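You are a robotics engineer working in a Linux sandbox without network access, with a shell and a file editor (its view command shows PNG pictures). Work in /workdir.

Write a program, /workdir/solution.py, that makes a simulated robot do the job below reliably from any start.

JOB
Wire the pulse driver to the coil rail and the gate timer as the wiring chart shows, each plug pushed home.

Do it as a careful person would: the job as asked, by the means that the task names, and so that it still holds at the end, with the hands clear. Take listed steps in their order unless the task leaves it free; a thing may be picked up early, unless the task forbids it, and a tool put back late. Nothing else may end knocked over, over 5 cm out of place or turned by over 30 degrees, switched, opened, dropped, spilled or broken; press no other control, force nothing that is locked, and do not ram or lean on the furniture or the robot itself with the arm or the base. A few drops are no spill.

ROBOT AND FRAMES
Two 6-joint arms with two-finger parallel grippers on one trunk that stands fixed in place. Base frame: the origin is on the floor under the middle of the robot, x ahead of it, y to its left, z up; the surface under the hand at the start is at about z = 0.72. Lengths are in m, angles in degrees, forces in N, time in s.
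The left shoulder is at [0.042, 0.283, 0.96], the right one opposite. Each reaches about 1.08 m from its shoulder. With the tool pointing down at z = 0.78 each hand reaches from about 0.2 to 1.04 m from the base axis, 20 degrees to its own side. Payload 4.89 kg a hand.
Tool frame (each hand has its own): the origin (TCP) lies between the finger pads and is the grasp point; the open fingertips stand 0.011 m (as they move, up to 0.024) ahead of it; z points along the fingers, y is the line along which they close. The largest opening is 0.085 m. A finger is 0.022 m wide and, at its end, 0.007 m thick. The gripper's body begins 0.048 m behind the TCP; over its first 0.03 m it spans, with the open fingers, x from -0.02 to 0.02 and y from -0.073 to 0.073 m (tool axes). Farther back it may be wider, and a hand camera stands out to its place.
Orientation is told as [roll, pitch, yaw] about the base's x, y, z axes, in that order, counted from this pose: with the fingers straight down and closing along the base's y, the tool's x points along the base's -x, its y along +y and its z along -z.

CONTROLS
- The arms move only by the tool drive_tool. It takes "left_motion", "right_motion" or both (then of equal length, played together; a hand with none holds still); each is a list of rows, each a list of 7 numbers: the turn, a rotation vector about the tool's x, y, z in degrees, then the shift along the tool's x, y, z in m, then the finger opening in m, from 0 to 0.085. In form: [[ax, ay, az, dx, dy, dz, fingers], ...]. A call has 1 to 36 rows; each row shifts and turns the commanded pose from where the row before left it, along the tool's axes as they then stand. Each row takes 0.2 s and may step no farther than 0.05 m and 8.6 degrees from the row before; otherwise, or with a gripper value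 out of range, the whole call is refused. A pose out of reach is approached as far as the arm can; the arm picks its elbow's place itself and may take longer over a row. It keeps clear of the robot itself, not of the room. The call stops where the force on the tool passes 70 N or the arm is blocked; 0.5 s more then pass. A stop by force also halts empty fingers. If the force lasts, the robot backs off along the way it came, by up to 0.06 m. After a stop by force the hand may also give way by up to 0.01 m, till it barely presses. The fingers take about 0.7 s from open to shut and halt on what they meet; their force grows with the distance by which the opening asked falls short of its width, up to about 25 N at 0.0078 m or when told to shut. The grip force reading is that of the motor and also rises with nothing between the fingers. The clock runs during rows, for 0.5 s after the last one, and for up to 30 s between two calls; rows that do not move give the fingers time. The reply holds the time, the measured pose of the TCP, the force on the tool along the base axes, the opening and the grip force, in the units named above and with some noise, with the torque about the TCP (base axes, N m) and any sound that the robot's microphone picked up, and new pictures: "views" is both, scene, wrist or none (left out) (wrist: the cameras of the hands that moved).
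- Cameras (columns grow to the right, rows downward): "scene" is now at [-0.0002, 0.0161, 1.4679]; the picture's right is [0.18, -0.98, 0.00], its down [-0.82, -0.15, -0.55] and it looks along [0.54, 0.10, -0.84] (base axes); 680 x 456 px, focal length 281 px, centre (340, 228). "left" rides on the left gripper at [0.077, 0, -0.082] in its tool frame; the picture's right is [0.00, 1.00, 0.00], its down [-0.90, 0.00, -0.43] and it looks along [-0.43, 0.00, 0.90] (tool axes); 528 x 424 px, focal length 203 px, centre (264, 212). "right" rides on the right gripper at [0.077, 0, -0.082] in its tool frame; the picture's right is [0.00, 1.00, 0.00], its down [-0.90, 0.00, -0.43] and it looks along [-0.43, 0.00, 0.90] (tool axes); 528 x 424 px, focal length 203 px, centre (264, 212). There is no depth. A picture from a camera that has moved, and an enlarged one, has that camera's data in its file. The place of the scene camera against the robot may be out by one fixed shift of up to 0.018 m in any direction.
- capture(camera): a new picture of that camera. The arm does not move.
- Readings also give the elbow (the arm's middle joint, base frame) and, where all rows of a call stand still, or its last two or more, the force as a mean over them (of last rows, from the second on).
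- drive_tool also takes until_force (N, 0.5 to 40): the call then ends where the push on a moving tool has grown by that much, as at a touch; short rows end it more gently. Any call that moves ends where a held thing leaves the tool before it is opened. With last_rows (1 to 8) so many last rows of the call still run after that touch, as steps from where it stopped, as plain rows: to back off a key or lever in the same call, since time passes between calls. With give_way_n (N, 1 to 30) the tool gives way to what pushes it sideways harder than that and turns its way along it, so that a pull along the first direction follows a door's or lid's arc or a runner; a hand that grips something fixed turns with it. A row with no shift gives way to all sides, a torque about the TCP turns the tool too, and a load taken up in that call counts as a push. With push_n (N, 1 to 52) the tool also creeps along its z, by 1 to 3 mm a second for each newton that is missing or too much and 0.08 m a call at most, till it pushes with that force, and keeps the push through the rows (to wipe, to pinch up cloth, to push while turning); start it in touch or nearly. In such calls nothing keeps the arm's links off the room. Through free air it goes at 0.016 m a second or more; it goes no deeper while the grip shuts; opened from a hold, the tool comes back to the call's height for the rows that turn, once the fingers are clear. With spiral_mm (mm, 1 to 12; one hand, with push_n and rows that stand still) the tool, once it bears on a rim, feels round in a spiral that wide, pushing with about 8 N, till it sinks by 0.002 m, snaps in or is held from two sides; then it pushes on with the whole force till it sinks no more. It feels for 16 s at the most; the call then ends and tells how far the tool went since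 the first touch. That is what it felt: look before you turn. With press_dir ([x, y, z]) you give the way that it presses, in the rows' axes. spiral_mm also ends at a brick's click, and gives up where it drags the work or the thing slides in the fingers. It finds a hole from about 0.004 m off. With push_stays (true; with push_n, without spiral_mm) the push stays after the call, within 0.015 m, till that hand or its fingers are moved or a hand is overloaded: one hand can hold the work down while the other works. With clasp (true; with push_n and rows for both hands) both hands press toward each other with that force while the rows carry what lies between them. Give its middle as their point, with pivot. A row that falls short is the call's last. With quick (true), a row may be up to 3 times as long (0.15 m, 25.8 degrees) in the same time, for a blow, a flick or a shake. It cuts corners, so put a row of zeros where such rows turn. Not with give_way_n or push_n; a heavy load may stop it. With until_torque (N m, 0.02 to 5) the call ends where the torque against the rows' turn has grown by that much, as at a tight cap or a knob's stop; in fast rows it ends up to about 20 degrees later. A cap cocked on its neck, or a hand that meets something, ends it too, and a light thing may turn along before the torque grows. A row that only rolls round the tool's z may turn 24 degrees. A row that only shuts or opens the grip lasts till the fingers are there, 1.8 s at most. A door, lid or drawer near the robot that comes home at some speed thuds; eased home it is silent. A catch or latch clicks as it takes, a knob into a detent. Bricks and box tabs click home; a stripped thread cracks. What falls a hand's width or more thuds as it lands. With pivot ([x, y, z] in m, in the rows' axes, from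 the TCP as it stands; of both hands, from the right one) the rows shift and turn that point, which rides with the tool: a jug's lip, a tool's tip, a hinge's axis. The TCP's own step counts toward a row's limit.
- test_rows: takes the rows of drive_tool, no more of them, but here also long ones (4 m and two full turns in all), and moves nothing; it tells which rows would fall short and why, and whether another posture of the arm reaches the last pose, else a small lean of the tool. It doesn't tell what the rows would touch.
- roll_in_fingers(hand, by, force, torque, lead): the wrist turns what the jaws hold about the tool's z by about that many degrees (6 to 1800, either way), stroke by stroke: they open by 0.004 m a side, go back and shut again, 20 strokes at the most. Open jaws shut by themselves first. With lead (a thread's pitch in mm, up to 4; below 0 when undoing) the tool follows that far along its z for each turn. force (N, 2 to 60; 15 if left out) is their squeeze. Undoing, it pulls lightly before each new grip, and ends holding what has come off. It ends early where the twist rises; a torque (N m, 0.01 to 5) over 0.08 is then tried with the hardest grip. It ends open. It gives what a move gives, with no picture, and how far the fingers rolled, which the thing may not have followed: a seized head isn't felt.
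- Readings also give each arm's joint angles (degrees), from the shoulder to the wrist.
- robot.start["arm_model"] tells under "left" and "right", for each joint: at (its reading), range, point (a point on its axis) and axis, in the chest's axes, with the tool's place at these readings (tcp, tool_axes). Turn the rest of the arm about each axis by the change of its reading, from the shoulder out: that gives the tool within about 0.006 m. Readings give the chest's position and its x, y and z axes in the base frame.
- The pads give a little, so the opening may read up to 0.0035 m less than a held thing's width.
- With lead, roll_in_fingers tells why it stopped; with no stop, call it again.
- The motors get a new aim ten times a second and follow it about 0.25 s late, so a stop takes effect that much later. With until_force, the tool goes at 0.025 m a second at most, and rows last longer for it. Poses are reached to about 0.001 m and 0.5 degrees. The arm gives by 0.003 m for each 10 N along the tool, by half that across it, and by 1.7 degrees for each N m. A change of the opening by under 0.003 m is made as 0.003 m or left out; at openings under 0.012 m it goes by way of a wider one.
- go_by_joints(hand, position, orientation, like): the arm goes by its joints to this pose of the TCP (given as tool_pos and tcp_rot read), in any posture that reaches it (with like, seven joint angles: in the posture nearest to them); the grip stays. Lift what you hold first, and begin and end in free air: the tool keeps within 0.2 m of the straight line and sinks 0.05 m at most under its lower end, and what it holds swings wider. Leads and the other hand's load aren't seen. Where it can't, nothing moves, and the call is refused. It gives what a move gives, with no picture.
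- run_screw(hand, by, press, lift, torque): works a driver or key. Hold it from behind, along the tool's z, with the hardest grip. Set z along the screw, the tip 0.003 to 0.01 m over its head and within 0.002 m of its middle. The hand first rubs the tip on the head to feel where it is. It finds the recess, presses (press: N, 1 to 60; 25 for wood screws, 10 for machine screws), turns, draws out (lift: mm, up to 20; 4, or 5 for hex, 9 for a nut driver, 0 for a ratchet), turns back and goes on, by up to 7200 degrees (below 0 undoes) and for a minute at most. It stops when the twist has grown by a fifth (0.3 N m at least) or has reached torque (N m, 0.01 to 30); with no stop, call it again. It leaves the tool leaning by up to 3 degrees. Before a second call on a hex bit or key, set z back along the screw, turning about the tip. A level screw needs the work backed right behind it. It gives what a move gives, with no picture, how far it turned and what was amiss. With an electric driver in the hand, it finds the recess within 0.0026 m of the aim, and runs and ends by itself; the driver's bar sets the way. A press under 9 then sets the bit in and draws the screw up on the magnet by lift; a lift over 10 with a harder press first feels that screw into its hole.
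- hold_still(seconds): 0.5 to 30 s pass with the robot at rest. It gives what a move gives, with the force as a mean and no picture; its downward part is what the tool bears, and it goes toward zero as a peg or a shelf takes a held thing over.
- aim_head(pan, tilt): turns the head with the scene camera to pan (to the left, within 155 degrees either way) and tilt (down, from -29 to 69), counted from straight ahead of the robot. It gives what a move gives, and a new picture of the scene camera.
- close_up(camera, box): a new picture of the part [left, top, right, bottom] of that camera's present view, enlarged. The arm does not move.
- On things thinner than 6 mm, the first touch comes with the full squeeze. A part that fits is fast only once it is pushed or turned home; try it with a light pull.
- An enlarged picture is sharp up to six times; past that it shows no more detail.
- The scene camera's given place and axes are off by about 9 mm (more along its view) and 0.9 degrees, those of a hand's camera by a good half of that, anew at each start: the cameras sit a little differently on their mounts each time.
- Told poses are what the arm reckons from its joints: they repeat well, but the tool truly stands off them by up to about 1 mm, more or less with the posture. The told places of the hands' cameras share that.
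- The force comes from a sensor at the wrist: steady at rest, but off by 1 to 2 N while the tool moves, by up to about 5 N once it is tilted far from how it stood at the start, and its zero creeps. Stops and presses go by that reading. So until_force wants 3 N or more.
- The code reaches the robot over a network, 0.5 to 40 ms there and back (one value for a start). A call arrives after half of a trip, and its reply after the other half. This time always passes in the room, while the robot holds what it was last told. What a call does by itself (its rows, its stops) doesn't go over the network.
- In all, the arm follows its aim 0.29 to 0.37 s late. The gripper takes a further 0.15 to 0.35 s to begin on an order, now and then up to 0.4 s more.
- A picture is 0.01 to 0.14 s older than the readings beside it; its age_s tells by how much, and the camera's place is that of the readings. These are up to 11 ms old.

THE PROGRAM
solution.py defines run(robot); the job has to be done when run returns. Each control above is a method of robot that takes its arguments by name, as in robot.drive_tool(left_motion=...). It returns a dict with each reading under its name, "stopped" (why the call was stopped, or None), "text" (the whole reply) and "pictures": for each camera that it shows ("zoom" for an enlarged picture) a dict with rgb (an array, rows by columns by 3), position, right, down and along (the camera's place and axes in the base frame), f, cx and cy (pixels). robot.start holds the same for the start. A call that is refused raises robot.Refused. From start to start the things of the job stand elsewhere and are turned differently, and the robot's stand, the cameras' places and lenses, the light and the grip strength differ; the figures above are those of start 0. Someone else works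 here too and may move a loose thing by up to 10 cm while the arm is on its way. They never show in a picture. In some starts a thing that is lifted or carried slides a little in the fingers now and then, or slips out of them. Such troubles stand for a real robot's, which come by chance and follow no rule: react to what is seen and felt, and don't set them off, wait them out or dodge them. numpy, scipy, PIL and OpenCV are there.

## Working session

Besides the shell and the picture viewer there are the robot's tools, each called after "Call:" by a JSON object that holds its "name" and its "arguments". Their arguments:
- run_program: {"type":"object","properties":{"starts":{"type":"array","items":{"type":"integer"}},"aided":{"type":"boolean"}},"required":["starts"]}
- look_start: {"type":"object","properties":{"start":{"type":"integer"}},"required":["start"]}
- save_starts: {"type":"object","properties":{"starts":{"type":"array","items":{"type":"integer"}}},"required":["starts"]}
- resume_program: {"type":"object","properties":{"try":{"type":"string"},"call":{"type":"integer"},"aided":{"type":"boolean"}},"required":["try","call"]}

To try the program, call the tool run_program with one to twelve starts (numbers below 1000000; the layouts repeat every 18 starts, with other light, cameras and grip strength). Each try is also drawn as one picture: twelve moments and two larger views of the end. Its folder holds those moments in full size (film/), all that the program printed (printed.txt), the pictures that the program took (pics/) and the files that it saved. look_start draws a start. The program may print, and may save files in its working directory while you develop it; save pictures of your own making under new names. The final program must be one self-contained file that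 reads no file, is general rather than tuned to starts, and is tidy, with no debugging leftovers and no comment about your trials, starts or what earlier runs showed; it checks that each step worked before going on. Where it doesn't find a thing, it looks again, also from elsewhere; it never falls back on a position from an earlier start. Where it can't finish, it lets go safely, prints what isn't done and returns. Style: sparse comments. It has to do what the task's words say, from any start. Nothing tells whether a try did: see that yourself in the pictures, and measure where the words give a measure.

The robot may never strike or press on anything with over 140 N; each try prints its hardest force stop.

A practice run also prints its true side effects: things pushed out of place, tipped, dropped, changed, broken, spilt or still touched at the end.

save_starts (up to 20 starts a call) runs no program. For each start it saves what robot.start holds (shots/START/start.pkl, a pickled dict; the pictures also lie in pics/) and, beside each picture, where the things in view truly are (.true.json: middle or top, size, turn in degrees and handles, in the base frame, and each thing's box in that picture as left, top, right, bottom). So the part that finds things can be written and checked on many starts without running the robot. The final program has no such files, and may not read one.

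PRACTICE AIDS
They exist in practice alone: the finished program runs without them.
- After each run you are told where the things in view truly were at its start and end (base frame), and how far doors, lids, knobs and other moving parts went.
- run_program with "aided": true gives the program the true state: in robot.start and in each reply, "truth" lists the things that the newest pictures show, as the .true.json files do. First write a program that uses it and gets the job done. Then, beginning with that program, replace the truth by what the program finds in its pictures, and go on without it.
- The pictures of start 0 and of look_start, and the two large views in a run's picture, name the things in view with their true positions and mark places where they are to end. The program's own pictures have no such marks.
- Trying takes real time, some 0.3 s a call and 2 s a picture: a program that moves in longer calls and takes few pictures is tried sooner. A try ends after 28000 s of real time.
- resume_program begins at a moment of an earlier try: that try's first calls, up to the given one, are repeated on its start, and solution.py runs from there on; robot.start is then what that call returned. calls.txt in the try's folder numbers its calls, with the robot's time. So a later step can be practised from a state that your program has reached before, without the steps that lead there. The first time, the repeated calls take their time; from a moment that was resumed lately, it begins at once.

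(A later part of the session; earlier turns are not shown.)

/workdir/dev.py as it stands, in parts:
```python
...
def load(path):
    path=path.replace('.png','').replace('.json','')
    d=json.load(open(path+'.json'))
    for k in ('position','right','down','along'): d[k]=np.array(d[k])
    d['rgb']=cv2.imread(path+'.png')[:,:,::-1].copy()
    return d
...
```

View /workdir/v/a.png

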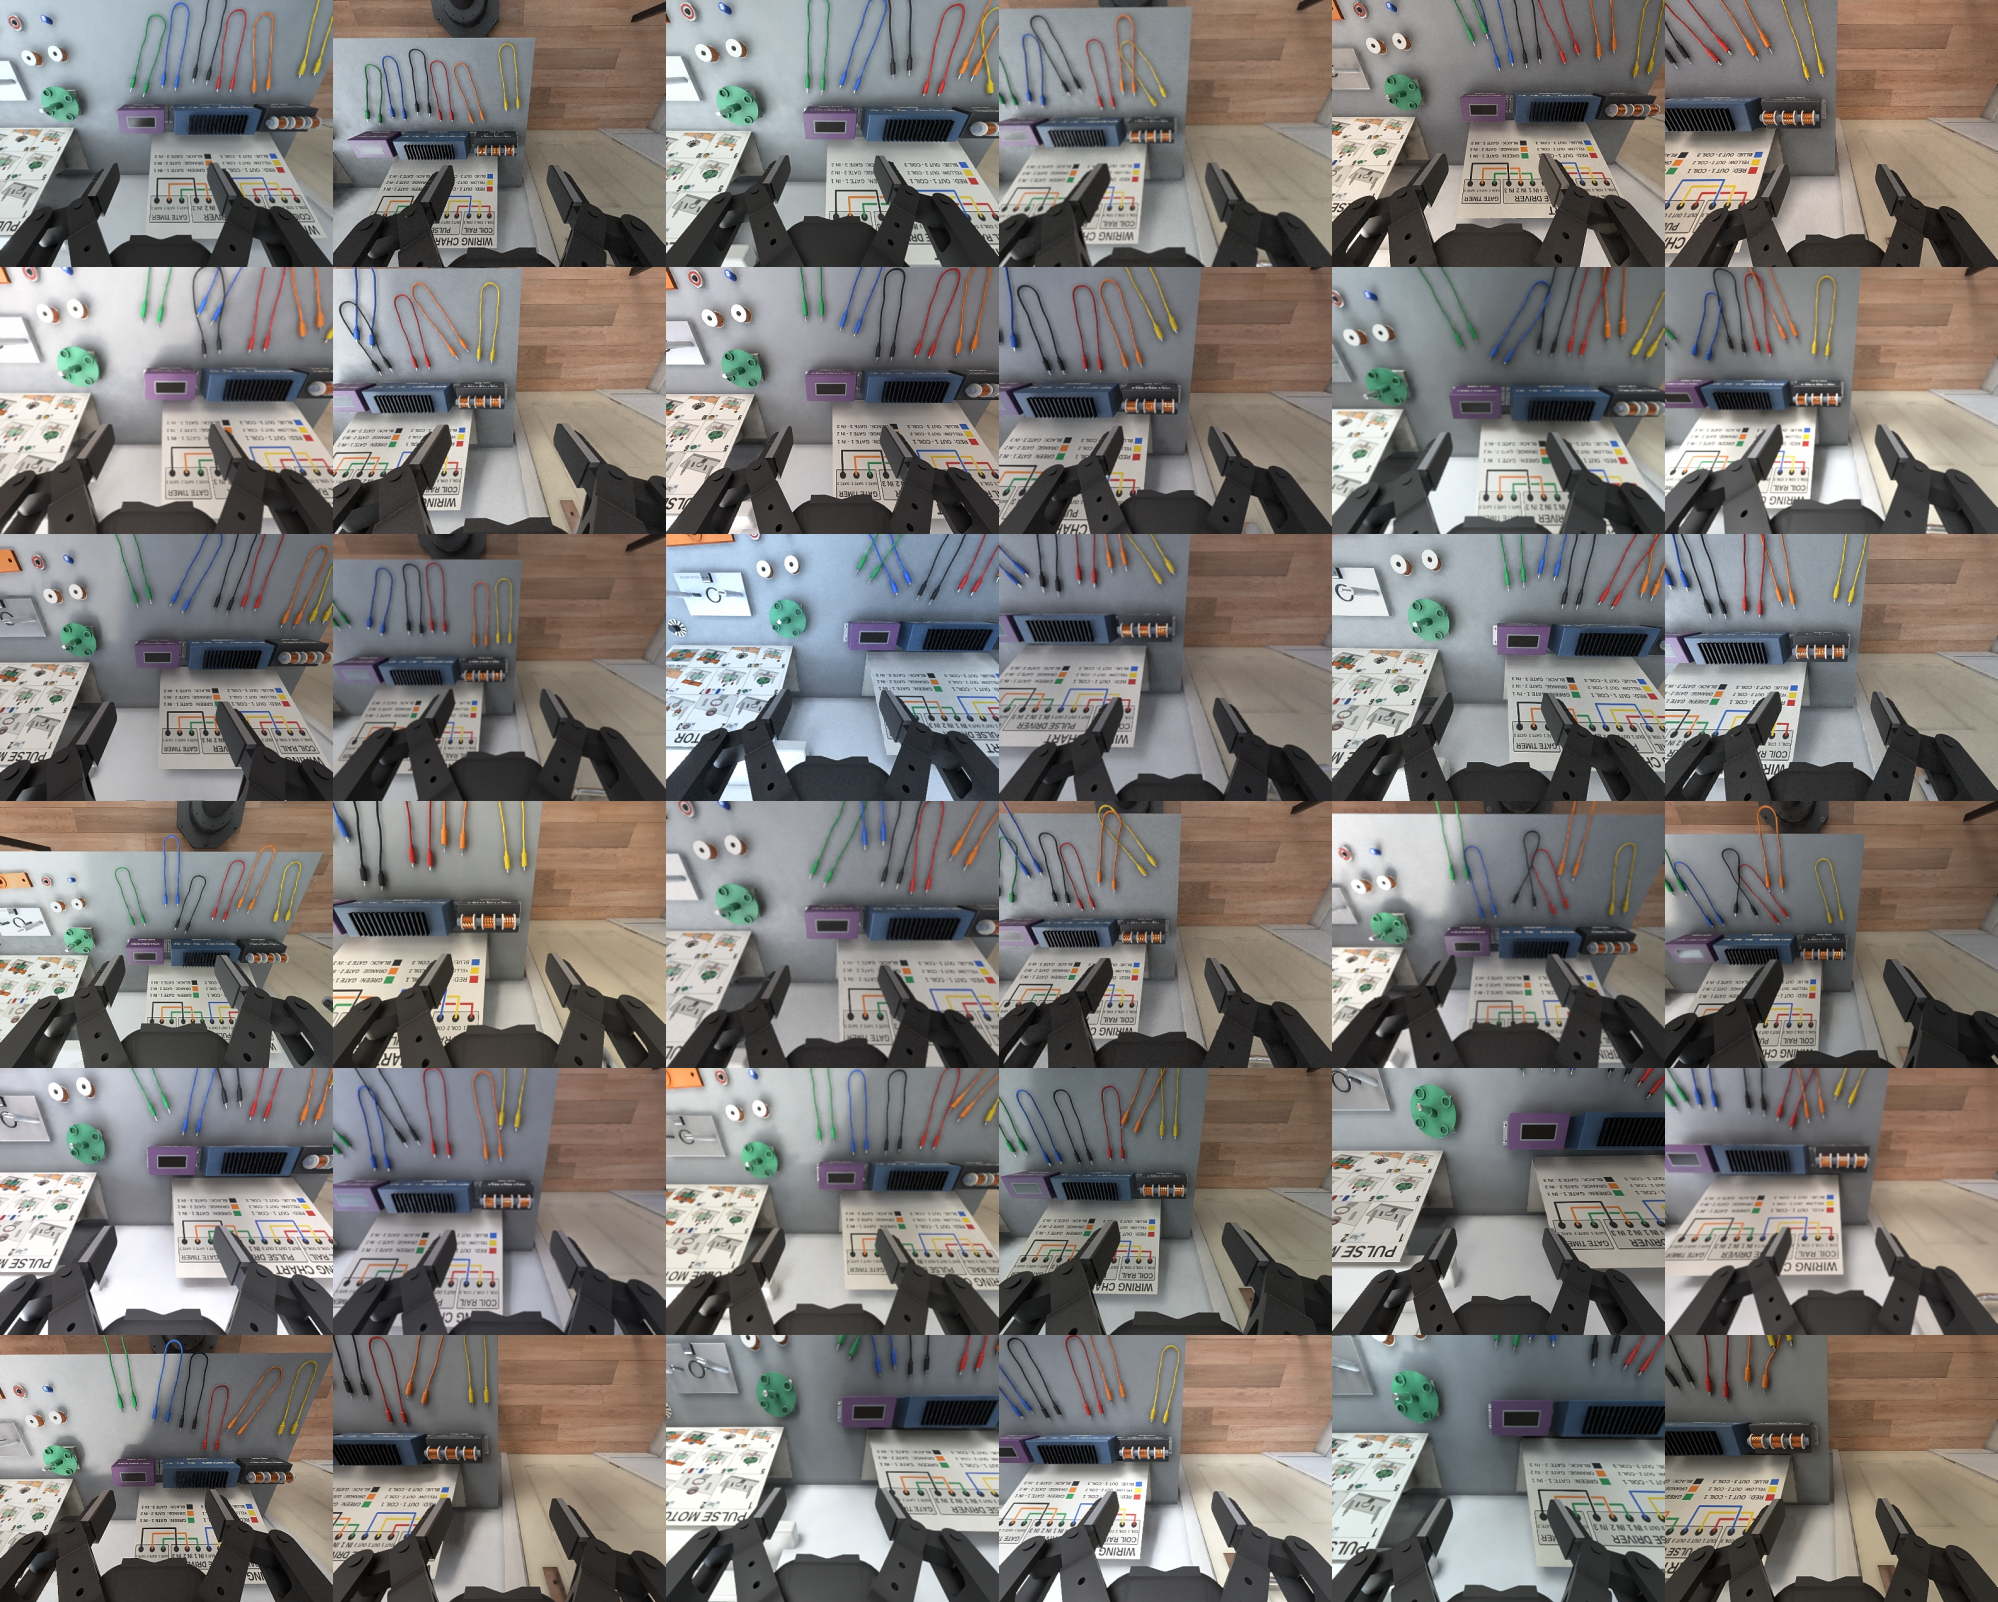

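```bash
cd /workdir; mkdir -p src; cat > src/a_core.py <<'E'
"""Wires the pulse driver to the coil rail and the gate timer as the wiring chart shows."""
import itertools

import cv2
import numpy as np
from scipy import ndimage
from scipy.optimize import least_squares
from scipy.spatial import cKDTree
from scipy.spatial.transform import Rotation

HANDS = ('left', 'right')
UP = np.array([0.0, 0.0, 1.0])
FINGERS_DOWN = np.diag([-1.0, 1.0, -1.0])
CAMERA_AT = np.array([0.077, 0.0, -0.082])
CAMERA_AXIS = np.array([-0.43, 0.0, 0.903])
OPEN = 0.085

TABLE = 0.72
SOCKET_Z = TABLE + 0.033
BOX_TOP = TABLE + 0.07
NAMES = [f'{group} {n}' for group in ('COIL', 'OUT', 'IN', 'GATE') for n in (1, 2, 3)]
# Per socket: its box, and how far it sits to the left of that box's middle.
SOCKET_BOX = np.array([0] * 3 + [1] * 6 + [2] * 3)
SOCKET_SIDE = np.array([36, 0, -36, 98, 62, 26, -26, -62, -98, 36, 0, -36]) / 1000


class Trouble(Exception):
    """A step that did not work."""


def unit(v):
    return v / np.linalg.norm(v, axis=-1, keepdims=True)


def heading(yaw):
    return np.array([np.cos(yaw), np.sin(yaw), 0.0])


def beside(yaw):
    return np.array([-np.sin(yaw), np.cos(yaw), 0.0])


def wrap(angle):
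    return (angle + np.pi) % (2 * np.pi) - np.pi


def attitude(yaw, pitch=0.0, roll=0.0):
    return Rotation.from_euler('xyz', [roll, pitch, yaw]).as_matrix() @ FINGERS_DOWN


def turned(rotvec):
    return Rotation.from_rotvec(rotvec).as_matrix()


def turn_between(a, b):
    return Rotation.from_matrix(a.T @ b).as_rotvec()


def sample(image, px, border=cv2.BORDER_REPLICATE):
    px = np.asarray(px, np.float32) - 0.5
    flat = px.reshape(-1, px.shape[-2], 2) if px.ndim > 1 else px.reshape(1, 1, 2)
    out = cv2.remap(image, flat[..., 0], flat[..., 1], cv2.INTER_LINEAR, borderMode=border)
    return out.reshape(px.shape[:-1] + image.shape[2:])


def blur(image, sigma):
    return cv2.GaussianBlur(image, (0, 0), sigma)


class View:
    """A picture and its camera; mount is the camera's shift and turn against its told place."""

    def __init__(self, picture, mount=np.zeros(6)):
        self.picture = picture
        self.rgb = np.asarray(picture['rgb'], np.float32)
        self.f = picture['f']
        self.centre = np.array([picture['cx'], picture['cy']])
        self.size = np.array(self.rgb.shape[1::-1])
        self.told_at = np.array(picture['position'], float)
        axes = np.column_stack([picture[k] for k in ('right', 'down', 'along')])
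        self.told_axes = Rotation.from_matrix(axes).as_matrix()
        self.set_mount(mount)

    def set_mount(self, mount):
        self.at = self.told_at + self.told_axes @ mount[:3]
        self.axes = self.told_axes @ turned(mount[3:])

    def project(self, points):
        local = (np.asarray(points) - self.at) @ self.axes
        return self.centre + self.f * local[..., :2] / np.maximum(local[..., 2:], 1e-3)

    def ray(self, px):
        flat = (np.asarray(px) - self.centre) / self.f
        return unit(np.concatenate([flat, np.ones(flat.shape[:-1] + (1,))], -1) @ self.axes.T)

    def on_plane(self, px, point, normal=UP):
        ray = self.ray(px)
        return self.at + ray * ((point - self.at) @ normal / (ray @ normal))[..., None]

    def holds(self, px, margin=1):
        return np.all((px > margin) & (px < self.size - margin), axis=-1)


class Sheet:
    """A regular grid on a plane: columns run along right, rows along down."""

    def __init__(self, middle, right, down, width, height, step):
        self.right, self.down, self.step = right, down, step
        self.shape = (int(round(height / step)), int(round(width / step)))
        self.origin = middle - step * (right * (self.shape[1] - 1) + down * (self.shape[0] - 1)) / 2

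    def point(self, col, row):
        col, row = np.asarray(col, float)[..., None], np.asarray(row, float)[..., None]
        return self.origin + self.step * (col * self.right + row * self.down)

    def cell(self, points):
        d = (np.asarray(points) - self.origin) / self.step
        return np.stack([d @ self.right, d @ self.down], -1)

    def points(self):
        return self.point(*np.meshgrid(np.arange(self.shape[1]), np.arange(self.shape[0])))

    def draw(self, view):
        px = view.project(self.points())
        return sample(view.rgb, px), view.holds(px)


class Arms:
    """Moves the hands along waypoints and keeps track of their commanded poses."""

    def __init__(self, robot):
        self.robot = robot
        self.reading = robot.start
        self.aim = {h: self.pose(h) for h in HANDS}
        self.grip = {h: min(self.width(h), OPEN) for h in HANDS}
        self.mount = {h: np.zeros(6) for h in HANDS}

    def pose(self, hand):
        roll, pitch, yaw = np.radians(self.reading[hand + '_tcp_rot'])
        return np.array(self.reading[hand + '_tool_pos']), attitude(yaw, pitch, roll)

    def width(self, hand):
        return self.reading[hand + '_width']

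    def force(self, hand):
        return np.array(self.reading[hand + '_force'])

    def rows(self, hand, path, step):
        at, axes = self.aim[hand]
        rows = []
        for target, target_axes, grip in path:
            grip = self.grip[hand] if grip is None else grip
            turn, shift = turn_between(axes, target_axes), target - at
            n = int(np.ceil(max(np.linalg.norm(shift) / step, np.linalg.norm(turn) / np.radians(8.4), 1)))
            for _ in range(n):
                rows.append([float(v) for v in (*np.degrees(turn / n), *(axes.T @ shift / n), grip)])
                axes = axes @ turned(turn / n)
            at, axes, self.grip[hand] = target, target_axes, grip
        return rows

    def move(self, paths, step=0.048, settle=0, loaded=False, **options):
        """paths: for each hand a list of (place, axes, opening or None)."""
        rows = {h: self.rows(h, path, step) for h, path in paths.items()}
        count = max(map(len, rows.values())) + settle
        for h in rows:
            rows[h] += [[0.0] * 6 + [float(self.grip[h])]] * (count - len(rows[h]))
        for first in range(0, count, 36):
            motions = {h + '_motion': r[first:first + 36] for h, r in rows.items()}
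            self.reading = self.robot.drive_tool(**motions, **options)
            if self.reading['stopped']:
                break
        for h, path in paths.items():
            at, axes = self.pose(h)
            target, target_axes, _ = path[-1]
            if self.reading['stopped'] or (not loaded and np.linalg.norm(at - target) > 0.004):
                self.aim[h] = at, axes
            elif loaded:
                self.aim[h] = target, target_axes
            else:
                self.aim[h] = (target + 0.3 * (at - target),
                               target_axes @ turned(0.3 * turn_between(target_axes, axes)))
        return self.reading

    def travel(self, paths, **options):
        """A move through free air that has to arrive."""
        reading = self.move(paths, **options)
        for h, path in paths.items():
            if reading['stopped'] or np.linalg.norm(self.pose(h)[0] - path[-1][0]) > 0.006:
                raise Trouble(f"the {h} hand did not arrive ({reading['stopped']})")
        return reading

    def camera(self, hand):
        """The hand's camera where it is now, without a new picture."""
        at, axes = self.pose(hand)
        along = axes @ unit(CAMERA_AXIS)
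        picture = dict(self.robot.start['pictures'][hand], position=at + axes @ CAMERA_AT,
                       right=axes[:, 1], down=np.cross(along, axes[:, 1]), along=along)
        return View(picture, self.mount[hand])

    def look(self, hand, points=None, most=6.0):
        """A new picture, enlarged so that it just holds the given points."""
        if points is not None:
            camera = self.camera(hand)
            px = camera.project(points).reshape(-1, 2)
            low, high = np.maximum(px.min(0), 0), np.minimum(px.max(0), camera.size)
            half = camera.size / 2 * max(((high - low) / camera.size).max(), 1 / most)
            if half[0] < 0.45 * camera.size[0]:
                middle = np.clip((low + high) / 2, half, camera.size - half)
                box = [int(round(v)) for v in (*(middle - half), *(middle + half))]
                return View(self.robot.close_up(camera=hand, box=box)['pictures']['zoom'], self.mount[hand])
        return View(self.robot.capture(camera=hand)['pictures'][hand], self.mount[hand])


def gazing(target, distance, yaw, pitch, roll=0.0):
    """The tool's pose that puts the target in the middle of the hand's picture."""
    axes = attitude(yaw, pitch, roll)
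    return target - axes @ (distance * unit(CAMERA_AXIS) + CAMERA_AT), axes


def balanced(rgb, grey):
    return rgb * (np.mean(grey) / np.maximum(grey, 1))


def hue_and_chroma(rgb):
    hsv = cv2.cvtColor(np.asarray(rgb, np.float32).reshape(-1, 1, 3), cv2.COLOR_RGB2HSV).reshape(np.shape(rgb))
    return hsv[..., 0], hsv[..., 1], hsv[..., 2]


def hue_gap(hue, other):
    return np.abs((hue - other + 180) % 360 - 180)

E
cat > src/b_boxes.py <<'E'

def blobs(mask, sheet, least):
    count, _, stats, middles = cv2.connectedComponentsWithStats(mask.astype(np.uint8))
    found = [(stats[i, 4] * sheet.step ** 2, sheet.point(*middles[i])) for i in range(1, count)]
    return sorted((b for b in found if b[0] > least), key=lambda b: -b[0])


def rough_boxes(view):
    """The three boxes (x, y, z, yaw of each front) from the purple timer and the blue driver, or None."""
    sheet = Sheet(np.array([0.65, 0.0, BOX_TOP]), -beside(0), -heading(0), 1.6, 0.9, 0.003)
    rgb, seen = sheet.draw(view)
    _, chroma, value = hue_and_chroma(rgb)
    plain = seen & (chroma < 0.25) & (value > 70) & (value < 235)
    if plain.sum() < 200:
        return None
    hue, chroma, value = hue_and_chroma(balanced(blur(rgb, 1), np.median(rgb[plain], axis=0)))

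    def areas(middle, least):
        mask = (seen & (hue_gap(hue, middle) < 28) & (chroma > 0.2) & (value > 25)).astype(np.uint8)
        mask = cv2.morphologyEx(mask, cv2.MORPH_OPEN, np.ones((3, 3)))
        return blobs(cv2.morphologyEx(mask, cv2.MORPH_CLOSE, np.ones((13, 13))), sheet, least)

    for size, timer in areas(290, 0.004):
        for _, driver in areas(212, 0.004):
            row = driver - timer
            if size < 0.03 and 0.12 < np.linalg.norm(row) < 0.3 and row[1] > abs(row[0]):
                yaw = np.arctan2(-row[0], row[1])
                front = timer - 0.04 * heading(yaw)
                return np.array([[*(front + side * beside(yaw))[:2], SOCKET_Z, yaw] for side in (0.438, 0.216, 0)])
    return None

E
cat > t_rough.py <<'E'
import pickle
exec(open('src/a_core.py').read()+open('src/b_boxes.py').read())
np.set_printoptions(precision=3,suppress=True,linewidth=200)
for s in range(18):
    d=pickle.load(open(f'shots/{s}/start.pkl','rb'))
    o=[]
    for c in ('right','scene','left'):
        b=rough_boxes(View(d['pictures'][c]))
        o.append(None if b is None else np.r_[b[2,:2],np.degrees(b[2,3])])
    print(s,*o)
E
python3 t_rough.py
```

```text
0 [ 0.629 -0.21  -1.159] [ 0.614 -0.218  9.387] None
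1 [ 0.626 -0.266  1.042] [ 0.581 -0.276 -2.16 ] None
2 [ 0.525 -0.177  1.609] [ 0.475 -0.17  -4.043] None
3 [ 0.626 -0.278  1.326] [  0.605  -0.256 -10.354] None
4 [ 0.581 -0.368  2.118] [ 0.513 -0.356 -9.835] None
5 [ 0.626 -0.323  1.741] [ 0.592 -0.313 -1.955] [ 0.626 -0.297  3.268]
6 [ 0.629 -0.173  2.121] [ 0.599 -0.149 -3.497] None
7 [ 0.485 -0.37  -0.071] [ 0.47  -0.326 -5.29 ] None
8 [ 0.535 -0.322  1.009] None None
9 [ 0.607 -0.361 -1.94 ] [ 0.591 -0.374 -1.974] None
10 [ 0.586 -0.27   1.975] [ 0.55  -0.259 -5.817] None
11 [ 0.612 -0.2    0.498] [ 0.606 -0.235  9.898] [ 0.598 -0.215 12.163]
12 [ 0.579 -0.322  0.276] [ 0.562 -0.274 -6.587] None
13 [ 0.581 -0.325  1.344] [ 0.574 -0.253 -4.426] None
14 [ 0.49  -0.374 -0.571] [ 0.436 -0.377 32.753] None
15 [ 0.623 -0.229  2.438] [ 0.632 -0.231 -1.135] None
16 [ 0.582 -0.274  0.029] [ 0.531 -0.271 -1.16 ] [ 0.582 -0.246  4.55 ]
17 [ 0.583 -0.267  0.405] [ 0.546 -0.245 -5.273] None
```

```bash
cd /workdir; cat > src/x_gather.py <<'E'

def socket_places(boxes):
    own = boxes[SOCKET_BOX]
    return own[:, :3] + SOCKET_SIDE[:, None] * np.stack([beside(yaw) for yaw in own[:, 3]])


def run(robot):
    arms = Arms(robot)
    boxes = rough_boxes(View(robot.start['pictures']['right']))
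    yaw = boxes[0, 3]
    S = socket_places(boxes)
    part = {'left': S[:6], 'right': S[6:]}
    for dy, pitch, roll, dist in [(0, -20, 0, 0.25), (32, -12, 0, 0.24), (0, -42, 0, 0.2), (-32, -22, 0, 0.23), (0, 5, 0, 0.24)]:
        paths = {h: [(*gazing(part[h].mean(0) + 0.01 * UP, dist, yaw + np.radians(dy), np.radians(pitch), np.radians(roll)), OPEN)] for h in HANDS}
        r = arms.move(paths, settle=1)
        for h in HANDS:
            print(h, paths[h][0][0].round(4), r[h + '_tool_pos'], r[h + '_tcp_rot'], r['stopped'], r['time_s'])
            m = 0.03 if dy == 0 and pitch == -20 else 0.02
            arms.look(h, np.concatenate([part[h] + m * beside(yaw), part[h] - m * beside(yaw)]))
    mid = boxes[1, :3]
    paths = {h: [(mid + s * 0.16 * beside(yaw) - 0.10 * heading(yaw) + 0.11 * UP, attitude(yaw), OPEN)] for h, s in (('left', 1), ('right', -1))}
    r = arms.move(paths, views='wrist')
    paths = {'left': [(*gazing(mid + 0.16 * heading(yaw) + 0.17 * UP, 0.36, yaw, np.radians(-38)), OPEN)], 'right': [(np.array([0.4, -0.45, 1.05]), attitude(0), OPEN)]}
    r = arms.move(paths)
    arms.look('left')
    print(r['text'])
E
cat src/a_core.py src/b_boxes.py src/x_gather.py > solution.py
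```

```text
(no output)
```

Call:
{"name": "run_program", "arguments": {"starts": [0,1,2,3,4,5,7,9,11,14,16,17]}}

```text
start 0: the program ran to its end; ended at 13 s after 18 calls; force stops 0; side effects: none; picture: runs/006_start0/film.png
truly, at the start (base frame, m): red lead middle [0.47, 0.03, 0.723]; red plug middle [0.574, 0.051, 0.726], turned -90.0 degrees; red plug middle [0.574, 0.009, 0.726], turned -90.0 degrees; yellow lead middle [0.428, 0.255, 0.723]; yellow plug middle [0.529, 0.289, 0.726], turned -83.0 degrees; yellow plug middle [0.534, 0.248, 0.726], turned -83.0 degrees; blue lead middle [0.462, -0.124, 0.723]; blue plug middle [0.569, -0.12, 0.726], turned -99.0 degrees; blue plug middle [0.562, -0.161, 0.726], turned -99.0 degrees; green lead middle [0.48, -0.197, 0.723]; green plug middle [0.587, -0.217, 0.726], turned -112.0 degrees; green plug middle [0.571, -0.255, 0.726], turned -112.0 degrees; orange lead middle [0.477, 0.117, 0.723]; orange plug middle [0.575, 0.162, 0.726], turned -76.0 degrees; orange plug middle [0.585, 0.122, 0.726], turned -76.0 degrees; black lead middle [0.442, -0.032, 0.723]
truly, at the end (base frame, m): red lead middle [0.47, 0.03, 0.723]; red plug middle [0.574, 0.051, 0.726], turned -90.0 degrees; red plug middle [0.574, 0.009, 0.726], turned -90.0 degrees; yellow lead middle [0.428, 0.255, 0.723]; yellow plug middle [0.529, 0.289, 0.726], turned -83.0 degrees; yellow plug middle [0.534, 0.248, 0.726], turned -83.0 degrees; blue lead middle [0.462, -0.124, 0.723]; blue plug middle [0.569, -0.12, 0.726], turned -99.0 degrees; blue plug middle [0.562, -0.161, 0.726], turned -99.0 degrees; green lead middle [0.48, -0.197, 0.723]; green plug middle [0.587, -0.217, 0.726], turned -112.0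 degrees; green plug middle [0.571, -0.255, 0.726], turned -112.0 degrees; orange lead middle [0.477, 0.117, 0.723]; orange plug middle [0.575, 0.162, 0.726], turned -76.0 degrees; orange plug middle [0.585, 0.122, 0.726], turned -76.0 degrees; black lead middle [0.442, -0.032, 0.723]
left [0.5581 0.1491 0.8876] [0.5579, 0.1496, 0.8872] [0.1, -20.0, -0.9] None 1.9
right [ 0.5524 -0.1318  0.8876] [0.5528, -0.132, 0.8883] [0.0, -20.1, -1.2] None 1.9
left [0.5899 0.1201 0.8893] [0.5897, 0.1199, 0.889] [0.0, -12.1, 30.8] None 3.6
right [ 0.5842 -0.1609  0.8893] [0.5841, -0.1614, 0.8894] [0.3, -12.0, 30.6] None 3.6
left [0.5633 0.149  0.8302] [0.5631, 0.1493, 0.8304] [-0.2, -41.8, -1.2] None 5.7
right [ 0.5576 -0.1319  0.8302] [0.5577, -0.1315, 0.8304] [-0.1, -41.8, -1.1] None 5.7
left [0.5795 0.1844 0.8713] [0.5797, 0.184, 0.8714] [0.0, -21.8, -33.1] None 7.6
right [ 0.5738 -0.0965  0.8713] [0.5729, -0.0961, 0.8716] [-0.1, -22.2, -32.9] None 7.6
left [0.6216 0.1478 0.8995] [0.6213, 0.1482, 0.8994] [0.1, 5.0, -1.2] None 9.5
right [ 0.6159 -0.1331  0.8995] [0.6158, -0.1338, 0.899] [0.0, 5.1, -1.1] None 9.5
time_s: 12.9
left_tool_pos: [0.5821, 0.0066, 1.0671]
left_tcp_rot: [-0.1, -38.0, -0.9]
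left_force: [0.7, 0.5, 1.4]
left_moment: [-0.08, 0.23, -0.06]
left_width: 0.0851
left_finger_force: 0.0
left_joint angles: [33.7, 13.8, 0.0, 101.9, 149.1, 109.4, 26.9]
left_elbow: [0.14, 0.358, 1.3729]
right_tool_pos: [0.3997, -0.4495, 1.0504]
right_tcp_rot: [0.2, -0.2, 0.0]
right_force: [0.0, 0.6, -0.3]
right_moment: [-0.07, 0.02, -0.02]
right_width: 0.0851
right_finger_force: 0.1
right_joint angles: [-28.3, -24.3, 0.0, 122.4, 98.1, 89.7, -28.3]
right_elbow: [-0.0909, -0.331, 1.3471]
left joints allow a turn about the tool's z of: [200.0, -140.0]
right joints allow a turn about the tool's z of: [200.0, -140.0]
chest position: [-0.0001, -0.0001, 0.9598]
chest axes: [[1.0, -0.0001, 0.0], [0.0001, 1.0, 0.0001], [0.0, -0.0001, 1.0]]
head pan, tilt: [10.6, 56.6]

start 1: the program ran to its end; ended at 13 s after 18 calls; force stops 0; side effects: none; picture: runs/006_start1/film.png
truly, at the start (base frame, m): red lead middle [0.479, 0.008, 0.723]; red plug middle [0.583, 0.032, 0.726], turned -88.0 degrees; red plug middle [0.584, -0.01, 0.726], turned -88.0 degrees; yellow lead middle [0.477, 0.13, 0.723]; yellow plug middle [0.55, 0.201, 0.726], turned -64.0 degrees; yellow plug middle [0.581, 0.167, 0.726], turned -58.0 degrees; blue lead middle [0.469, -0.188, 0.723]; blue plug middle [0.575, -0.201, 0.726], turned -108.0 degrees; blue plug middle [0.562, -0.241, 0.726], turned -108.0 degrees; green lead middle [0.469, -0.306, 0.723]; green plug middle [0.577, -0.296, 0.726], turned -96.0 degrees; green plug middle [0.573, -0.338, 0.726], turned -96.0 degrees; orange lead middle [0.43, 0.096, 0.725]; orange plug middle [0.539, 0.108, 0.726], turned -92.0 degrees; orange plug middle [0.534, 0.072, 0.726], turned -92.0 degrees; black lead middle [0.429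, -0.116, 0.723]
truly, at the end (base frame, m): red lead middle [0.479, 0.008, 0.723]; red plug middle [0.583, 0.032, 0.726], turned -88.0 degrees; red plug middle [0.584, -0.01, 0.726], turned -88.0 degrees; yellow lead middle [0.477, 0.13, 0.723]; yellow plug middle [0.55, 0.201, 0.726], turned -64.0 degrees; yellow plug middle [0.581, 0.167, 0.726], turned -58.0 degrees; blue lead middle [0.469, -0.188, 0.723]; blue plug middle [0.575, -0.201, 0.726], turned -108.0 degrees; blue plug middle [0.562, -0.241, 0.726], turned -108.0 degrees; green lead middle [0.469, -0.306, 0.723]; green plug middle [0.577, -0.296, 0.726], turned -96.0 degrees; green plug middle [0.573, -0.338, 0.726], turned -96.0 degrees; orange lead middle [0.43, 0.096, 0.725]; orange plug middle [0.539, 0.108, 0.726], turned -92.0 degrees; orange plug middle [0.534, 0.072, 0.726], turned -92.0 degrees; black lead middle [0.429, -0.116, 0.723]
left [0.5418 0.09   0.8876] [0.5421, 0.0906, 0.8876] [0.0, -20.0, 1.0] None 1.9
right [ 0.5469 -0.1909  0.8876] [0.5463, -0.1912, 0.8876] [0.1, -20.1, 0.8] None 1.9
left [0.5746 0.0622 0.8893] [0.5743, 0.0622, 0.8895] [0.0, -12.0, 33.2] None 3.7
right [ 0.5797 -0.2187  0.8893] [0.58, -0.2189, 0.8888] [-0.1, -11.9, 33.4] None 3.7
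left [0.5469 0.0901 0.8302] [0.5469, 0.0902, 0.8305] [-0.3, -41.9, 1.4] None 5.9
right [ 0.5521 -0.1908  0.8302] [0.5524, -0.1905, 0.8299] [-0.1, -41.8, 1.2] None 5.9
left [0.5618 0.1261 0.8713] [0.5615, 0.1263, 0.8712] [0.1, -22.0, -30.8] None 7.9
right [ 0.5669 -0.1549  0.8713] [0.567, -0.1549, 0.8715] [-0.1, -22.1, -31.1] None 7.9
left [0.6052 0.0912 0.8995] [0.605, 0.0907, 0.9] [0.3, 5.0, 1.2] None 9.9
right [ 0.6103 -0.1898  0.8995] [0.6101, -0.1893, 0.8993] [0.1, 4.9, 0.9] None 9.9
time_s: 13.2
left_tool_pos: [0.5706, -0.0522, 1.0662]
left_tcp_rot: [-0.2, -38.2, 1.2]
left_force: [1.2, 2.3, -0.2]
left_moment: [-0.27, 0.06, -0.24]
left_width: 0.0853
left_finger_force: 0.1
left_joint angles: [39.7, 18.7, 0.0, 95.0, 144.5, 113.8, 34.2]
left_elbow: [0.1601, 0.3279, 1.3632]
right_tool_pos: [0.4005, -0.4496, 1.0503]
right_tcp_rot: [0.1, -0.2, -0.1]
right_force: [0.0, 0.0, -0.6]
right_moment: [-0.01, 0.02, 0.0]
right_width: 0.0853
right_finger_force: 0.0
right_joint angles: [-28.2, -24.2, 0.0, 122.3, 98.2, 89.8, -28.1]
right_elbow: [-0.0901, -0.332, 1.3482]
left joints allow a turn about the tool's z of: [210.0, -140.0]
right joints allow a turn about the tool's z of: [200.0, -140.0]
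chest position: [0.0001, 0.0002, 0.96]
chest axes: [[1.0, -0.0001, 0.0], [0.0001, 1.0, 0.0], [0.0, 0.0, 1.0]]
head pan, tilt: [-11.1, 54.5]

start 2: the program ran to its end; ended at 13 s after 18 calls; force stops 0; side effects: none; picture: runs/006_start2/film.png
truly, at the start (base frame, m): red lead middle [0.334, 0.023, 0.723]; red plug middle [0.409, 0.098, 0.726], turned -56.0 degrees; red plug middle [0.432, 0.064, 0.726], turned -56.0 degrees; yellow lead middle [0.363, 0.292, 0.723]; yellow plug middle [0.458, 0.339, 0.726], turned -76.0 degrees; yellow plug middle [0.469, 0.298, 0.726], turned -76.0 degrees; blue lead middle [0.339, -0.144, 0.723]; blue plug middle [0.432, -0.092, 0.726], turned -72.0 degrees; blue plug middle [0.445, -0.132, 0.726], turned -72.0 degrees; green lead middle [0.274, -0.232, 0.723]; green plug middle [0.363, -0.169, 0.726], turned -66.0 degrees; green plug middle [0.38, -0.207, 0.726], turned -66.0 degrees; orange lead middle [0.314, 0.141, 0.723]; orange plug middle [0.402, 0.204, 0.726], turned -66.0 degrees; orange plug middle [0.419, 0.166, 0.726], turned -66.0 degrees; black lead middle [0.327, -0.059, 0.723]
truly, at the end (base frame, m): red lead middle [0.334, 0.023, 0.723]; red plug middle [0.409, 0.098, 0.726], turned -56.0 degrees; red plug middle [0.432, 0.064, 0.726], turned -56.0 degrees; yellow lead middle [0.363, 0.292, 0.723]; yellow plug middle [0.458, 0.339, 0.726], turned -76.0 degrees; yellow plug middle [0.469, 0.298, 0.726], turned -76.0 degrees; blue lead middle [0.339, -0.144, 0.723]; blue plug middle [0.432, -0.092, 0.726], turned -72.0 degrees; blue plug middle [0.445, -0.132, 0.726], turned -72.0 degrees; green lead middle [0.274, -0.232, 0.723]; green plug middle [0.363, -0.169,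 0.726], turned -66.0 degrees; green plug middle [0.38, -0.207, 0.726], turned -66.0 degrees; orange lead middle [0.314, 0.141, 0.723]; orange plug middle [0.402, 0.204, 0.726], turned -66.0 degrees; orange plug middle [0.419, 0.166, 0.726], turned -66.0 degrees; black lead middle [0.327, -0.059, 0.723]
left [0.4374 0.1791 0.8876] [0.4372, 0.1789, 0.8879] [-0.1, -20.0, 1.7] None 2.1
right [ 0.4453 -0.1017  0.8876] [0.445, -0.1022, 0.8875] [0.1, -19.9, 1.6] None 2.1
left [0.4705 0.1517 0.8893] [0.4705, 0.1519, 0.889] [0.2, -12.3, 33.4] None 3.8
right [ 0.4784 -0.1292  0.8893] [0.4788, -0.1295, 0.8892] [0.0, -12.1, 33.5] None 3.8
left [0.4426 0.1793 0.8302] [0.4428, 0.179, 0.8303] [-0.3, -41.9, 1.6] None 5.9
right [ 0.4504 -0.1016  0.8302] [0.4504, -0.1019, 0.8301] [0.1, -42.0, 1.4] None 5.9
left [0.4571 0.2154 0.8713] [0.4572, 0.2149, 0.8709] [0.1, -22.0, -30.3] None 7.8
right [ 0.4649 -0.0655  0.8713] [0.4649, -0.0655, 0.871] [-0.3, -22.0, -30.5] None 7.8
left [0.5008 0.1809 0.8995] [0.5009, 0.1807, 0.8998] [-0.1, 5.1, 1.6] None 9.7
right [ 0.5087 -0.1     0.8995] [0.5089, -0.0999, 0.9002] [-0.1, 4.9, 1.8] None 9.7
time_s: 13.1
left_tool_pos: [0.4685, 0.0379, 1.0663]
left_tcp_rot: [0.0, -38.1, 1.8]
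left_force: [-1.8, -0.1, -0.5]
left_moment: [-0.01, -0.2, -0.06]
left_width: 0.0851
left_finger_force: 0.1
left_joint angles: [39.4, 1.4, 0.0, 115.7, 147.7, 114.0, 34.6]
left_elbow: [0.0639, 0.4081, 1.385]
right_tool_pos: [0.4002, -0.45, 1.0501]
right_tcp_rot: [0.2, 0.0, 0.0]
right_force: [0.0, 0.0, -0.5]
right_moment: [0.01, -0.02, -0.02]
right_width: 0.0851
right_finger_force: 0.0
right_joint angles: [-28.3, -24.1, 0.0, 122.3, 98.0, 89.8, -28.3]
right_elbow: [-0.0899, -0.331, 1.348]
left joints allow a turn about the tool's z of: [210.0, -140.0]
right joints allow a turn about the tool's z of: [200.0, -140.0]
chest position: [0.0003, 0.0, 0.9601]
chest axes: [[1.0, -0.0001, -0.0001], [0.0001, 1.0, 0.0], [0.0001, 0.0, 1.0]]
head pan, tilt: [-2.7, 59.4]

start 3: the program ran to its end; ended at 13 s after 18 calls; force stops 0; side effects: none; picture: runs/006_start3/film.png
truly, at the start (base frame, m): red lead middle [0.464, -0.037, 0.723]; red plug middle [0.567, -0.009, 0.726], turned -86.0 degrees; red plug middle [0.57, -0.051, 0.726], turned -86.0 degrees; yellow lead middle [0.442, 0.193, 0.723]; yellow plug middle [0.548, 0.199, 0.726], turned -98.0 degrees; yellow plug middle [0.542, 0.158, 0.726], turned -98.0 degrees; blue lead middle [0.399, -0.137, 0.723]; blue plug middle [0.503, -0.16, 0.726], turned -114.0 degrees; blue plug middle [0.486, -0.198, 0.726], turned -114.0 degrees; green lead middle [0.399, -0.297, 0.723]; green plug middle [0.508, -0.303, 0.726], turned -104.0 degrees; green plug middle [0.497, -0.343, 0.726], turned -104.0 degrees; orange lead middle [0.435, 0.04, 0.723]; orange plug middle [0.516, 0.113, 0.726], turned -60.0 degrees; orange plug middle [0.537, 0.077, 0.726], turned -60.0 degrees; black lead middle [0.476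, -0.182, 0.726]
truly, at the end (base frame, m): red lead middle [0.464, -0.037, 0.723]; red plug middle [0.567, -0.009, 0.726], turned -86.0 degrees; red plug middle [0.57, -0.051, 0.726], turned -86.0 degrees; yellow plug middle [0.542, 0.158, 0.726], turned -98.0 degrees; blue lead middle [0.399, -0.137, 0.723]; blue plug middle [0.503, -0.16, 0.726], turned -114.0 degrees; blue plug middle [0.486, -0.198, 0.726], turned -114.0 degrees; green lead middle [0.399, -0.297, 0.723]; green plug middle [0.508, -0.303, 0.726], turned -104.0 degrees; green plug middle [0.497, -0.343, 0.726], turned -104.0 degrees; orange lead middle [0.435, 0.04, 0.723]; orange plug middle [0.516, 0.113, 0.726], turned -60.0 degrees; orange plug middle [0.537, 0.077, 0.726], turned -60.0 degrees; black lead middle [0.476, -0.182, 0.726]; black plug middle [0.574, -0.139, 0.726], turned -75.0 degrees; black plug middle [0.584, -0.179, 0.726], turned -75.0 degrees
left [0.5401 0.0784 0.8876] [0.5397, 0.0783, 0.8879] [-0.1, -20.0, 1.4] None 2.1
right [ 0.5466 -0.2025  0.8876] [0.5461, -0.2021, 0.8884] [-0.1, -19.9, 1.3] None 2.1
left [0.5731 0.0508 0.8893] [0.573, 0.0502, 0.8889] [0.0, -12.1, 33.1] None 3.8
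right [ 0.5796 -0.2302  0.8893] [0.5797, -0.2296, 0.8897] [0.0, -12.1, 33.3] None 3.8
left [0.5453 0.0785 0.8302] [0.5457, 0.0786, 0.8306] [0.1, -41.9, 1.6] None 5.9
right [ 0.5518 -0.2024  0.8302] [0.5516, -0.2019, 0.8308] [0.2, -42.1, 1.1] None 5.9
left [0.56   0.1146 0.8713] [0.5598, 0.1145, 0.8715] [0.1, -22.1, -30.6] None 7.8
right [ 0.5665 -0.1663  0.8713] [0.5665, -0.1666, 0.8718] [0.0, -22.0, -30.8] None 7.8
left [0.6036 0.0799 0.8995] [0.6039, 0.0796, 0.8996] [-0.1, 5.3, 1.1] None 9.7
right [ 0.6101 -0.201   0.8995] [0.6102, -0.2012, 0.8995] [0.3, 5.2, 1.3] None 9.7
time_s: 12.8
left_tool_pos: [0.5704, -0.0629, 1.0667]
left_tcp_rot: [-0.1, -38.1, 1.4]
left_force: [-0.5, 0.5, 0.4]
left_moment: [-0.02, -0.07, -0.05]
left_width: 0.0853
left_finger_force: 0.0
left_joint angles: [40.6, 19.7, 0.0, 93.3, 143.3, 114.3, 35.3]
left_elbow: [0.1637, 0.3207, 1.3599]
right_tool_pos: [0.401, -0.4497, 1.0504]
right_tcp_rot: [-0.1, -0.2, 0.5]
right_force: [0.0, 0.1, 0.2]
right_moment: [-0.03, 0.03, 0.0]
right_width: 0.0853
right_finger_force: 0.1
right_joint angles: [-28.0, -24.2, 0.0, 122.4, 98.4, 90.0, -28.5]
right_elbow: [-0.0909, -0.3321, 1.3481]
left joints allow a turn about the tool's z of: [210.0, -140.0]
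right joints allow a turn about the tool's z of: [200.0, -140.0]
chest position: [0.0001, -0.0, 0.96]
chest axes: [[1.0, -0.0001, 0.0], [0.0001, 1.0, 0.0], [0.0, 0.0, 1.0]]

start 4: the program ran to its end; ended at 13 s after 18 calls; force stops 0; side effects: none; picture: runs/006_start4/film.png
truly, at the start (base frame, m): red lead middle [0.425, -0.097, 0.723]; red plug middle [0.531, -0.085, 0.726], turned -95.0 degrees; red plug middle [0.527, -0.127, 0.726], turned -95.0 degrees; yellow lead middle [0.347, 0.055, 0.723]; yellow plug middle [0.43, 0.121, 0.726], turned -63.0 degrees; yellow plug middle [0.449, 0.083, 0.726], turned -63.0 degrees; blue lead middle [0.366, -0.287, 0.723]; blue plug middle [0.472, -0.303, 0.726], turned -110.0 degrees; blue plug middle [0.458, -0.342, 0.726], turned -110.0 degrees; green lead middle [0.328, -0.422, 0.723]; green plug middle [0.434, -0.399, 0.726], turned -89.0 degrees; green plug middle [0.435, -0.441, 0.726], turned -89.0 degrees; orange lead middle [0.416, -0.016, 0.723]; orange plug middle [0.515, 0.028, 0.726], turned -77.0 degrees; orange plug middle [0.524, -0.013, 0.726], turned -77.0 degrees; black lead middle [0.429, -0.221, 0.723]
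truly, at the end (base frame, m): red lead middle [0.425, -0.097, 0.723]; red plug middle [0.531, -0.085, 0.726], turned -95.0 degrees; red plug middle [0.527, -0.127, 0.726], turned -95.0 degrees; yellow lead middle [0.347, 0.055, 0.723]; yellow plug middle [0.43, 0.121, 0.726], turned -63.0 degrees; yellow plug middle [0.449, 0.083, 0.726], turned -63.0 degrees; blue lead middle [0.366, -0.287, 0.723]; blue plug middle [0.472, -0.303, 0.726], turned -110.0 degrees; blue plug middle [0.458, -0.342, 0.726], turned -110.0 degrees; green lead middle [0.328, -0.422, 0.723]; green plug middle [0.434, -0.399, 0.726], turned -89.0 degrees; green plug middle [0.435, -0.441, 0.726], turned -89.0 degrees; orange lead middle [0.416, -0.016, 0.723]; orange plug middle [0.515, 0.028, 0.726], turned -77.0 degrees; orange plug middle [0.524, -0.013, 0.726], turned -77.0 degrees; black lead middle [0.429, -0.221, 0.723]
left [ 0.4901 -0.0132  0.8876] [0.49, -0.013, 0.8876] [-0.1, -20.0, 2.1] None 1.8
right [ 0.5005 -0.294   0.8876] [0.5006, -0.2941, 0.8877] [0.1, -20.1, 1.8] None 1.8
left [ 0.5234 -0.0404  0.8893] [0.5236, -0.041, 0.8889] [-0.2, -12.0, 34.1] None 3.5
right [ 0.5338 -0.3212  0.8893] [0.5336, -0.3209, 0.8894] [0.2, -12.1, 34.0] None 3.5
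left [ 0.4952 -0.013   0.8302] [0.4951, -0.0129, 0.8305] [0.2, -42.0, 2.1] None 5.7
right [ 0.5056 -0.2938  0.8302] [0.5054, -0.2942, 0.8306] [-0.2, -41.8, 2.3] None 5.7
left [0.5094 0.0232 0.8713] [0.5092, 0.0233, 0.8717] [-0.1, -21.9, -30.0] None 7.6
right [ 0.5198 -0.2576  0.8713] [0.5196, -0.2578, 0.8712] [0.1, -22.2, -30.0] None 7.6
left [ 0.5535 -0.0109  0.8995] [0.5537, -0.0102, 0.8993] [-0.1, 5.0, 2.3] None 9.6
right [ 0.5639 -0.2917  0.8995] [0.5638, -0.2919, 0.8995] [0.0, 5.0, 2.2] None 9.6
time_s: 13.0
left_tool_pos: [0.5222, -0.1544, 1.0666]
left_tcp_rot: [0.1, -37.9, 2.2]
left_force: [-0.4, 1.0, 0.1]
left_moment: [-0.1, -0.04, -0.06]
left_width: 0.0851
left_finger_force: 0.1
left_joint angles: [49.9, 25.9, 0.0, 83.2, 134.4, 119.1, 45.5]
left_elbow: [0.1739, 0.2741, 1.3419]
right_tool_pos: [0.4004, -0.4501, 1.0501]
right_tcp_rot: [-0.1, 0.0, 0.0]
right_force: [0.8, -0.5, -0.5]
right_moment: [0.06, 0.08, -0.03]
right_width: 0.0851
right_finger_force: 0.1
right_joint angles: [-28.1, -24.1, 0.0, 122.3, 98.2, 90.1, -28.0]
right_elbow: [-0.09, -0.3322, 1.3479]
left joints allow a turn about the tool's z of: [220.0, -130.0]
right joints allow a turn about the tool's z of: [200.0, -140.0]
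chest position: [-0.0001, -0.0001, 0.96]
chest axes: [[1.0, -0.0001, 0.0], [0.0001, 1.0, 0.0], [0.0, 0.0, 1.0]]
head pan, tilt: [-12.6, 57.0]

start 5: the program ran to its end; ended at 13 s after 18 calls; force stops 0; side effects: none; picture: runs/006_start5/film.png
truly, at the start (base frame, m): red lead middle [0.425, -0.054, 0.724]; red plug middle [0.532, -0.041, 0.726], turned -90.0 degrees; red plug middle [0.525, -0.075, 0.726], turned -89.0 degrees; yellow lead middle [0.432, 0.136, 0.723]; yellow plug middle [0.538, 0.143, 0.726], turned -98.0 degrees; yellow plug middle [0.533, 0.102, 0.726], turned -98.0 degrees; blue lead middle [0.461, -0.199, 0.725]; blue plug middle [0.555, -0.239, 0.726], turned -125.0 degrees; blue plug middle [0.54, -0.277, 0.726], turned -126.0 degrees; green lead middle [0.408, -0.393, 0.723]; green plug middle [0.496, -0.329, 0.726], turned -65.0 degrees; green plug middle [0.514, -0.367, 0.726], turned -65.0 degrees; orange lead middle [0.389, -0.009, 0.724]; orange plug middle [0.486, 0.045, 0.726], turned -71.0 degrees; orange plug middle [0.493, 0.01, 0.726], turned -69.0 degrees; black lead middle [0.421, -0.127, 0.725]
truly, at the end (base frame, m): red lead middle [0.425, -0.054, 0.724]; red plug middle [0.532, -0.041, 0.726], turned -90.0 degrees; red plug middle [0.525, -0.075, 0.726], turned -89.0 degrees; yellow lead middle [0.432, 0.136, 0.723]; yellow plug middle [0.538, 0.143, 0.726], turned -98.0 degrees; yellow plug middle [0.533, 0.102, 0.726], turned -98.0 degrees; blue lead middle [0.461, -0.199, 0.725]; blue plug middle [0.555, -0.239, 0.726], turned -125.0 degrees; blue plug middle [0.54, -0.277, 0.726], turned -126.0 degrees; green lead middle [0.408, -0.393, 0.723]; green plug middle [0.496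, -0.329, 0.726], turned -65.0 degrees; green plug middle [0.514, -0.367, 0.726], turned -65.0 degrees; orange lead middle [0.389, -0.009, 0.724]; orange plug middle [0.486, 0.045, 0.726], turned -71.0 degrees; orange plug middle [0.493, 0.01, 0.726], turned -69.0 degrees; black lead middle [0.421, -0.127, 0.725]
left [0.5371 0.0321 0.8876] [0.5372, 0.0325, 0.8877] [0.2, -19.8, 1.5] None 1.9
right [ 0.5457 -0.2487  0.8876] [0.546, -0.2489, 0.8874] [0.0, -19.8, 1.9] None 1.9
left [0.5703 0.0047 0.8893] [0.5698, 0.0048, 0.8893] [0.1, -12.0, 34.0] None 3.6
right [ 0.5789 -0.2761  0.8893] [0.5785, -0.2761, 0.8893] [0.1, -12.2, 33.4] None 3.6
left [0.5423 0.0323 0.8302] [0.5421, 0.0317, 0.83] [-0.2, -42.1, 1.8] None 5.7
right [ 0.5508 -0.2486  0.8302] [0.5501, -0.2486, 0.8304] [-0.3, -41.8, 1.8] None 5.7
left [0.5567 0.0685 0.8713] [0.5569, 0.0684, 0.8716] [-0.2, -22.2, -30.2] None 7.5
right [ 0.5653 -0.2124  0.8713] [0.5655, -0.2124, 0.8709] [0.1, -22.0, -30.3] None 7.5
left [0.6006 0.0341 0.8995] [0.5999, 0.0342, 0.8996] [-0.2, 5.0, 1.8] None 9.4
right [ 0.6091 -0.2468  0.8995] [0.6085, -0.2468, 0.8994] [0.0, 5.2, 1.9] None 9.4
time_s: 12.7
left_tool_pos: [0.5686, -0.1094, 1.0669]
left_tcp_rot: [0.0, -37.6, 1.9]
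left_force: [1.8, 0.0, -1.2]
left_moment: [-0.09, 0.18, 0.06]
left_width: 0.0851
left_finger_force: 0.1
left_joint angles: [44.0, 24.3, 0.0, 86.0, 138.5, 116.0, 39.3]
left_elbow: [0.1809, 0.293, 1.347]
right_tool_pos: [0.3998, -0.4493, 1.0494]
right_tcp_rot: [0.2, -0.5, 0.1]
right_force: [0.7, 0.0, 0.0]
right_moment: [-0.01, 0.1, 0.0]
right_width: 0.0851
right_finger_force: 0.0
right_joint angles: [-28.3, -24.6, 0.0, 122.7, 98.5, 89.6, -28.5]
right_elbow: [-0.0921, -0.3301, 1.3459]
left joints allow a turn about the tool's z of: [210.0, -130.0]
right joints allow a turn about the tool's z of: [200.0, -140.0]
chest position: [0.0, 0.0001, 0.96]
chest axes: [[1.0, -0.0001, 0.0], [0.0001, 1.0, 0.0], [0.0, 0.0, 1.0]]
head pan, tilt: [-15.4, 54.9]

start 7: the program ran to its end; ended at 13 s after 18 calls; force stops 0; side effects: none; picture: runs/006_start7/film.png
truly, at the start (base frame, m): red lead middle [0.284, -0.085, 0.723]; red plug middle [0.391, -0.083, 0.726], turned -101.0 degrees; red plug middle [0.383, -0.125, 0.726], turned -101.0 degrees; yellow lead middle [0.296, 0.049, 0.723]; yellow plug middle [0.366, 0.129, 0.726], turned -53.0 degrees; yellow plug middle [0.391, 0.096, 0.726], turned -52.0 degrees; blue lead middle [0.299, -0.36, 0.724]; blue plug middle [0.371, -0.283, 0.726], turned -51.0 degrees; blue plug middle [0.395, -0.315, 0.726], turned -54.0 degrees; green lead middle [0.261, -0.34, 0.724]; green plug middle [0.362, -0.377, 0.726], turned -123.0 degrees; green plug middle [0.341, -0.416, 0.726], turned -120.0 degrees; orange lead middle [0.247, -0.021, 0.725]; orange plug middle [0.35, 0.007, 0.726], turned -83.0 degrees; orange plug middle [0.355, -0.032, 0.726], turned -88.0 degrees; black lead middle [0.304, -0.188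, 0.723]
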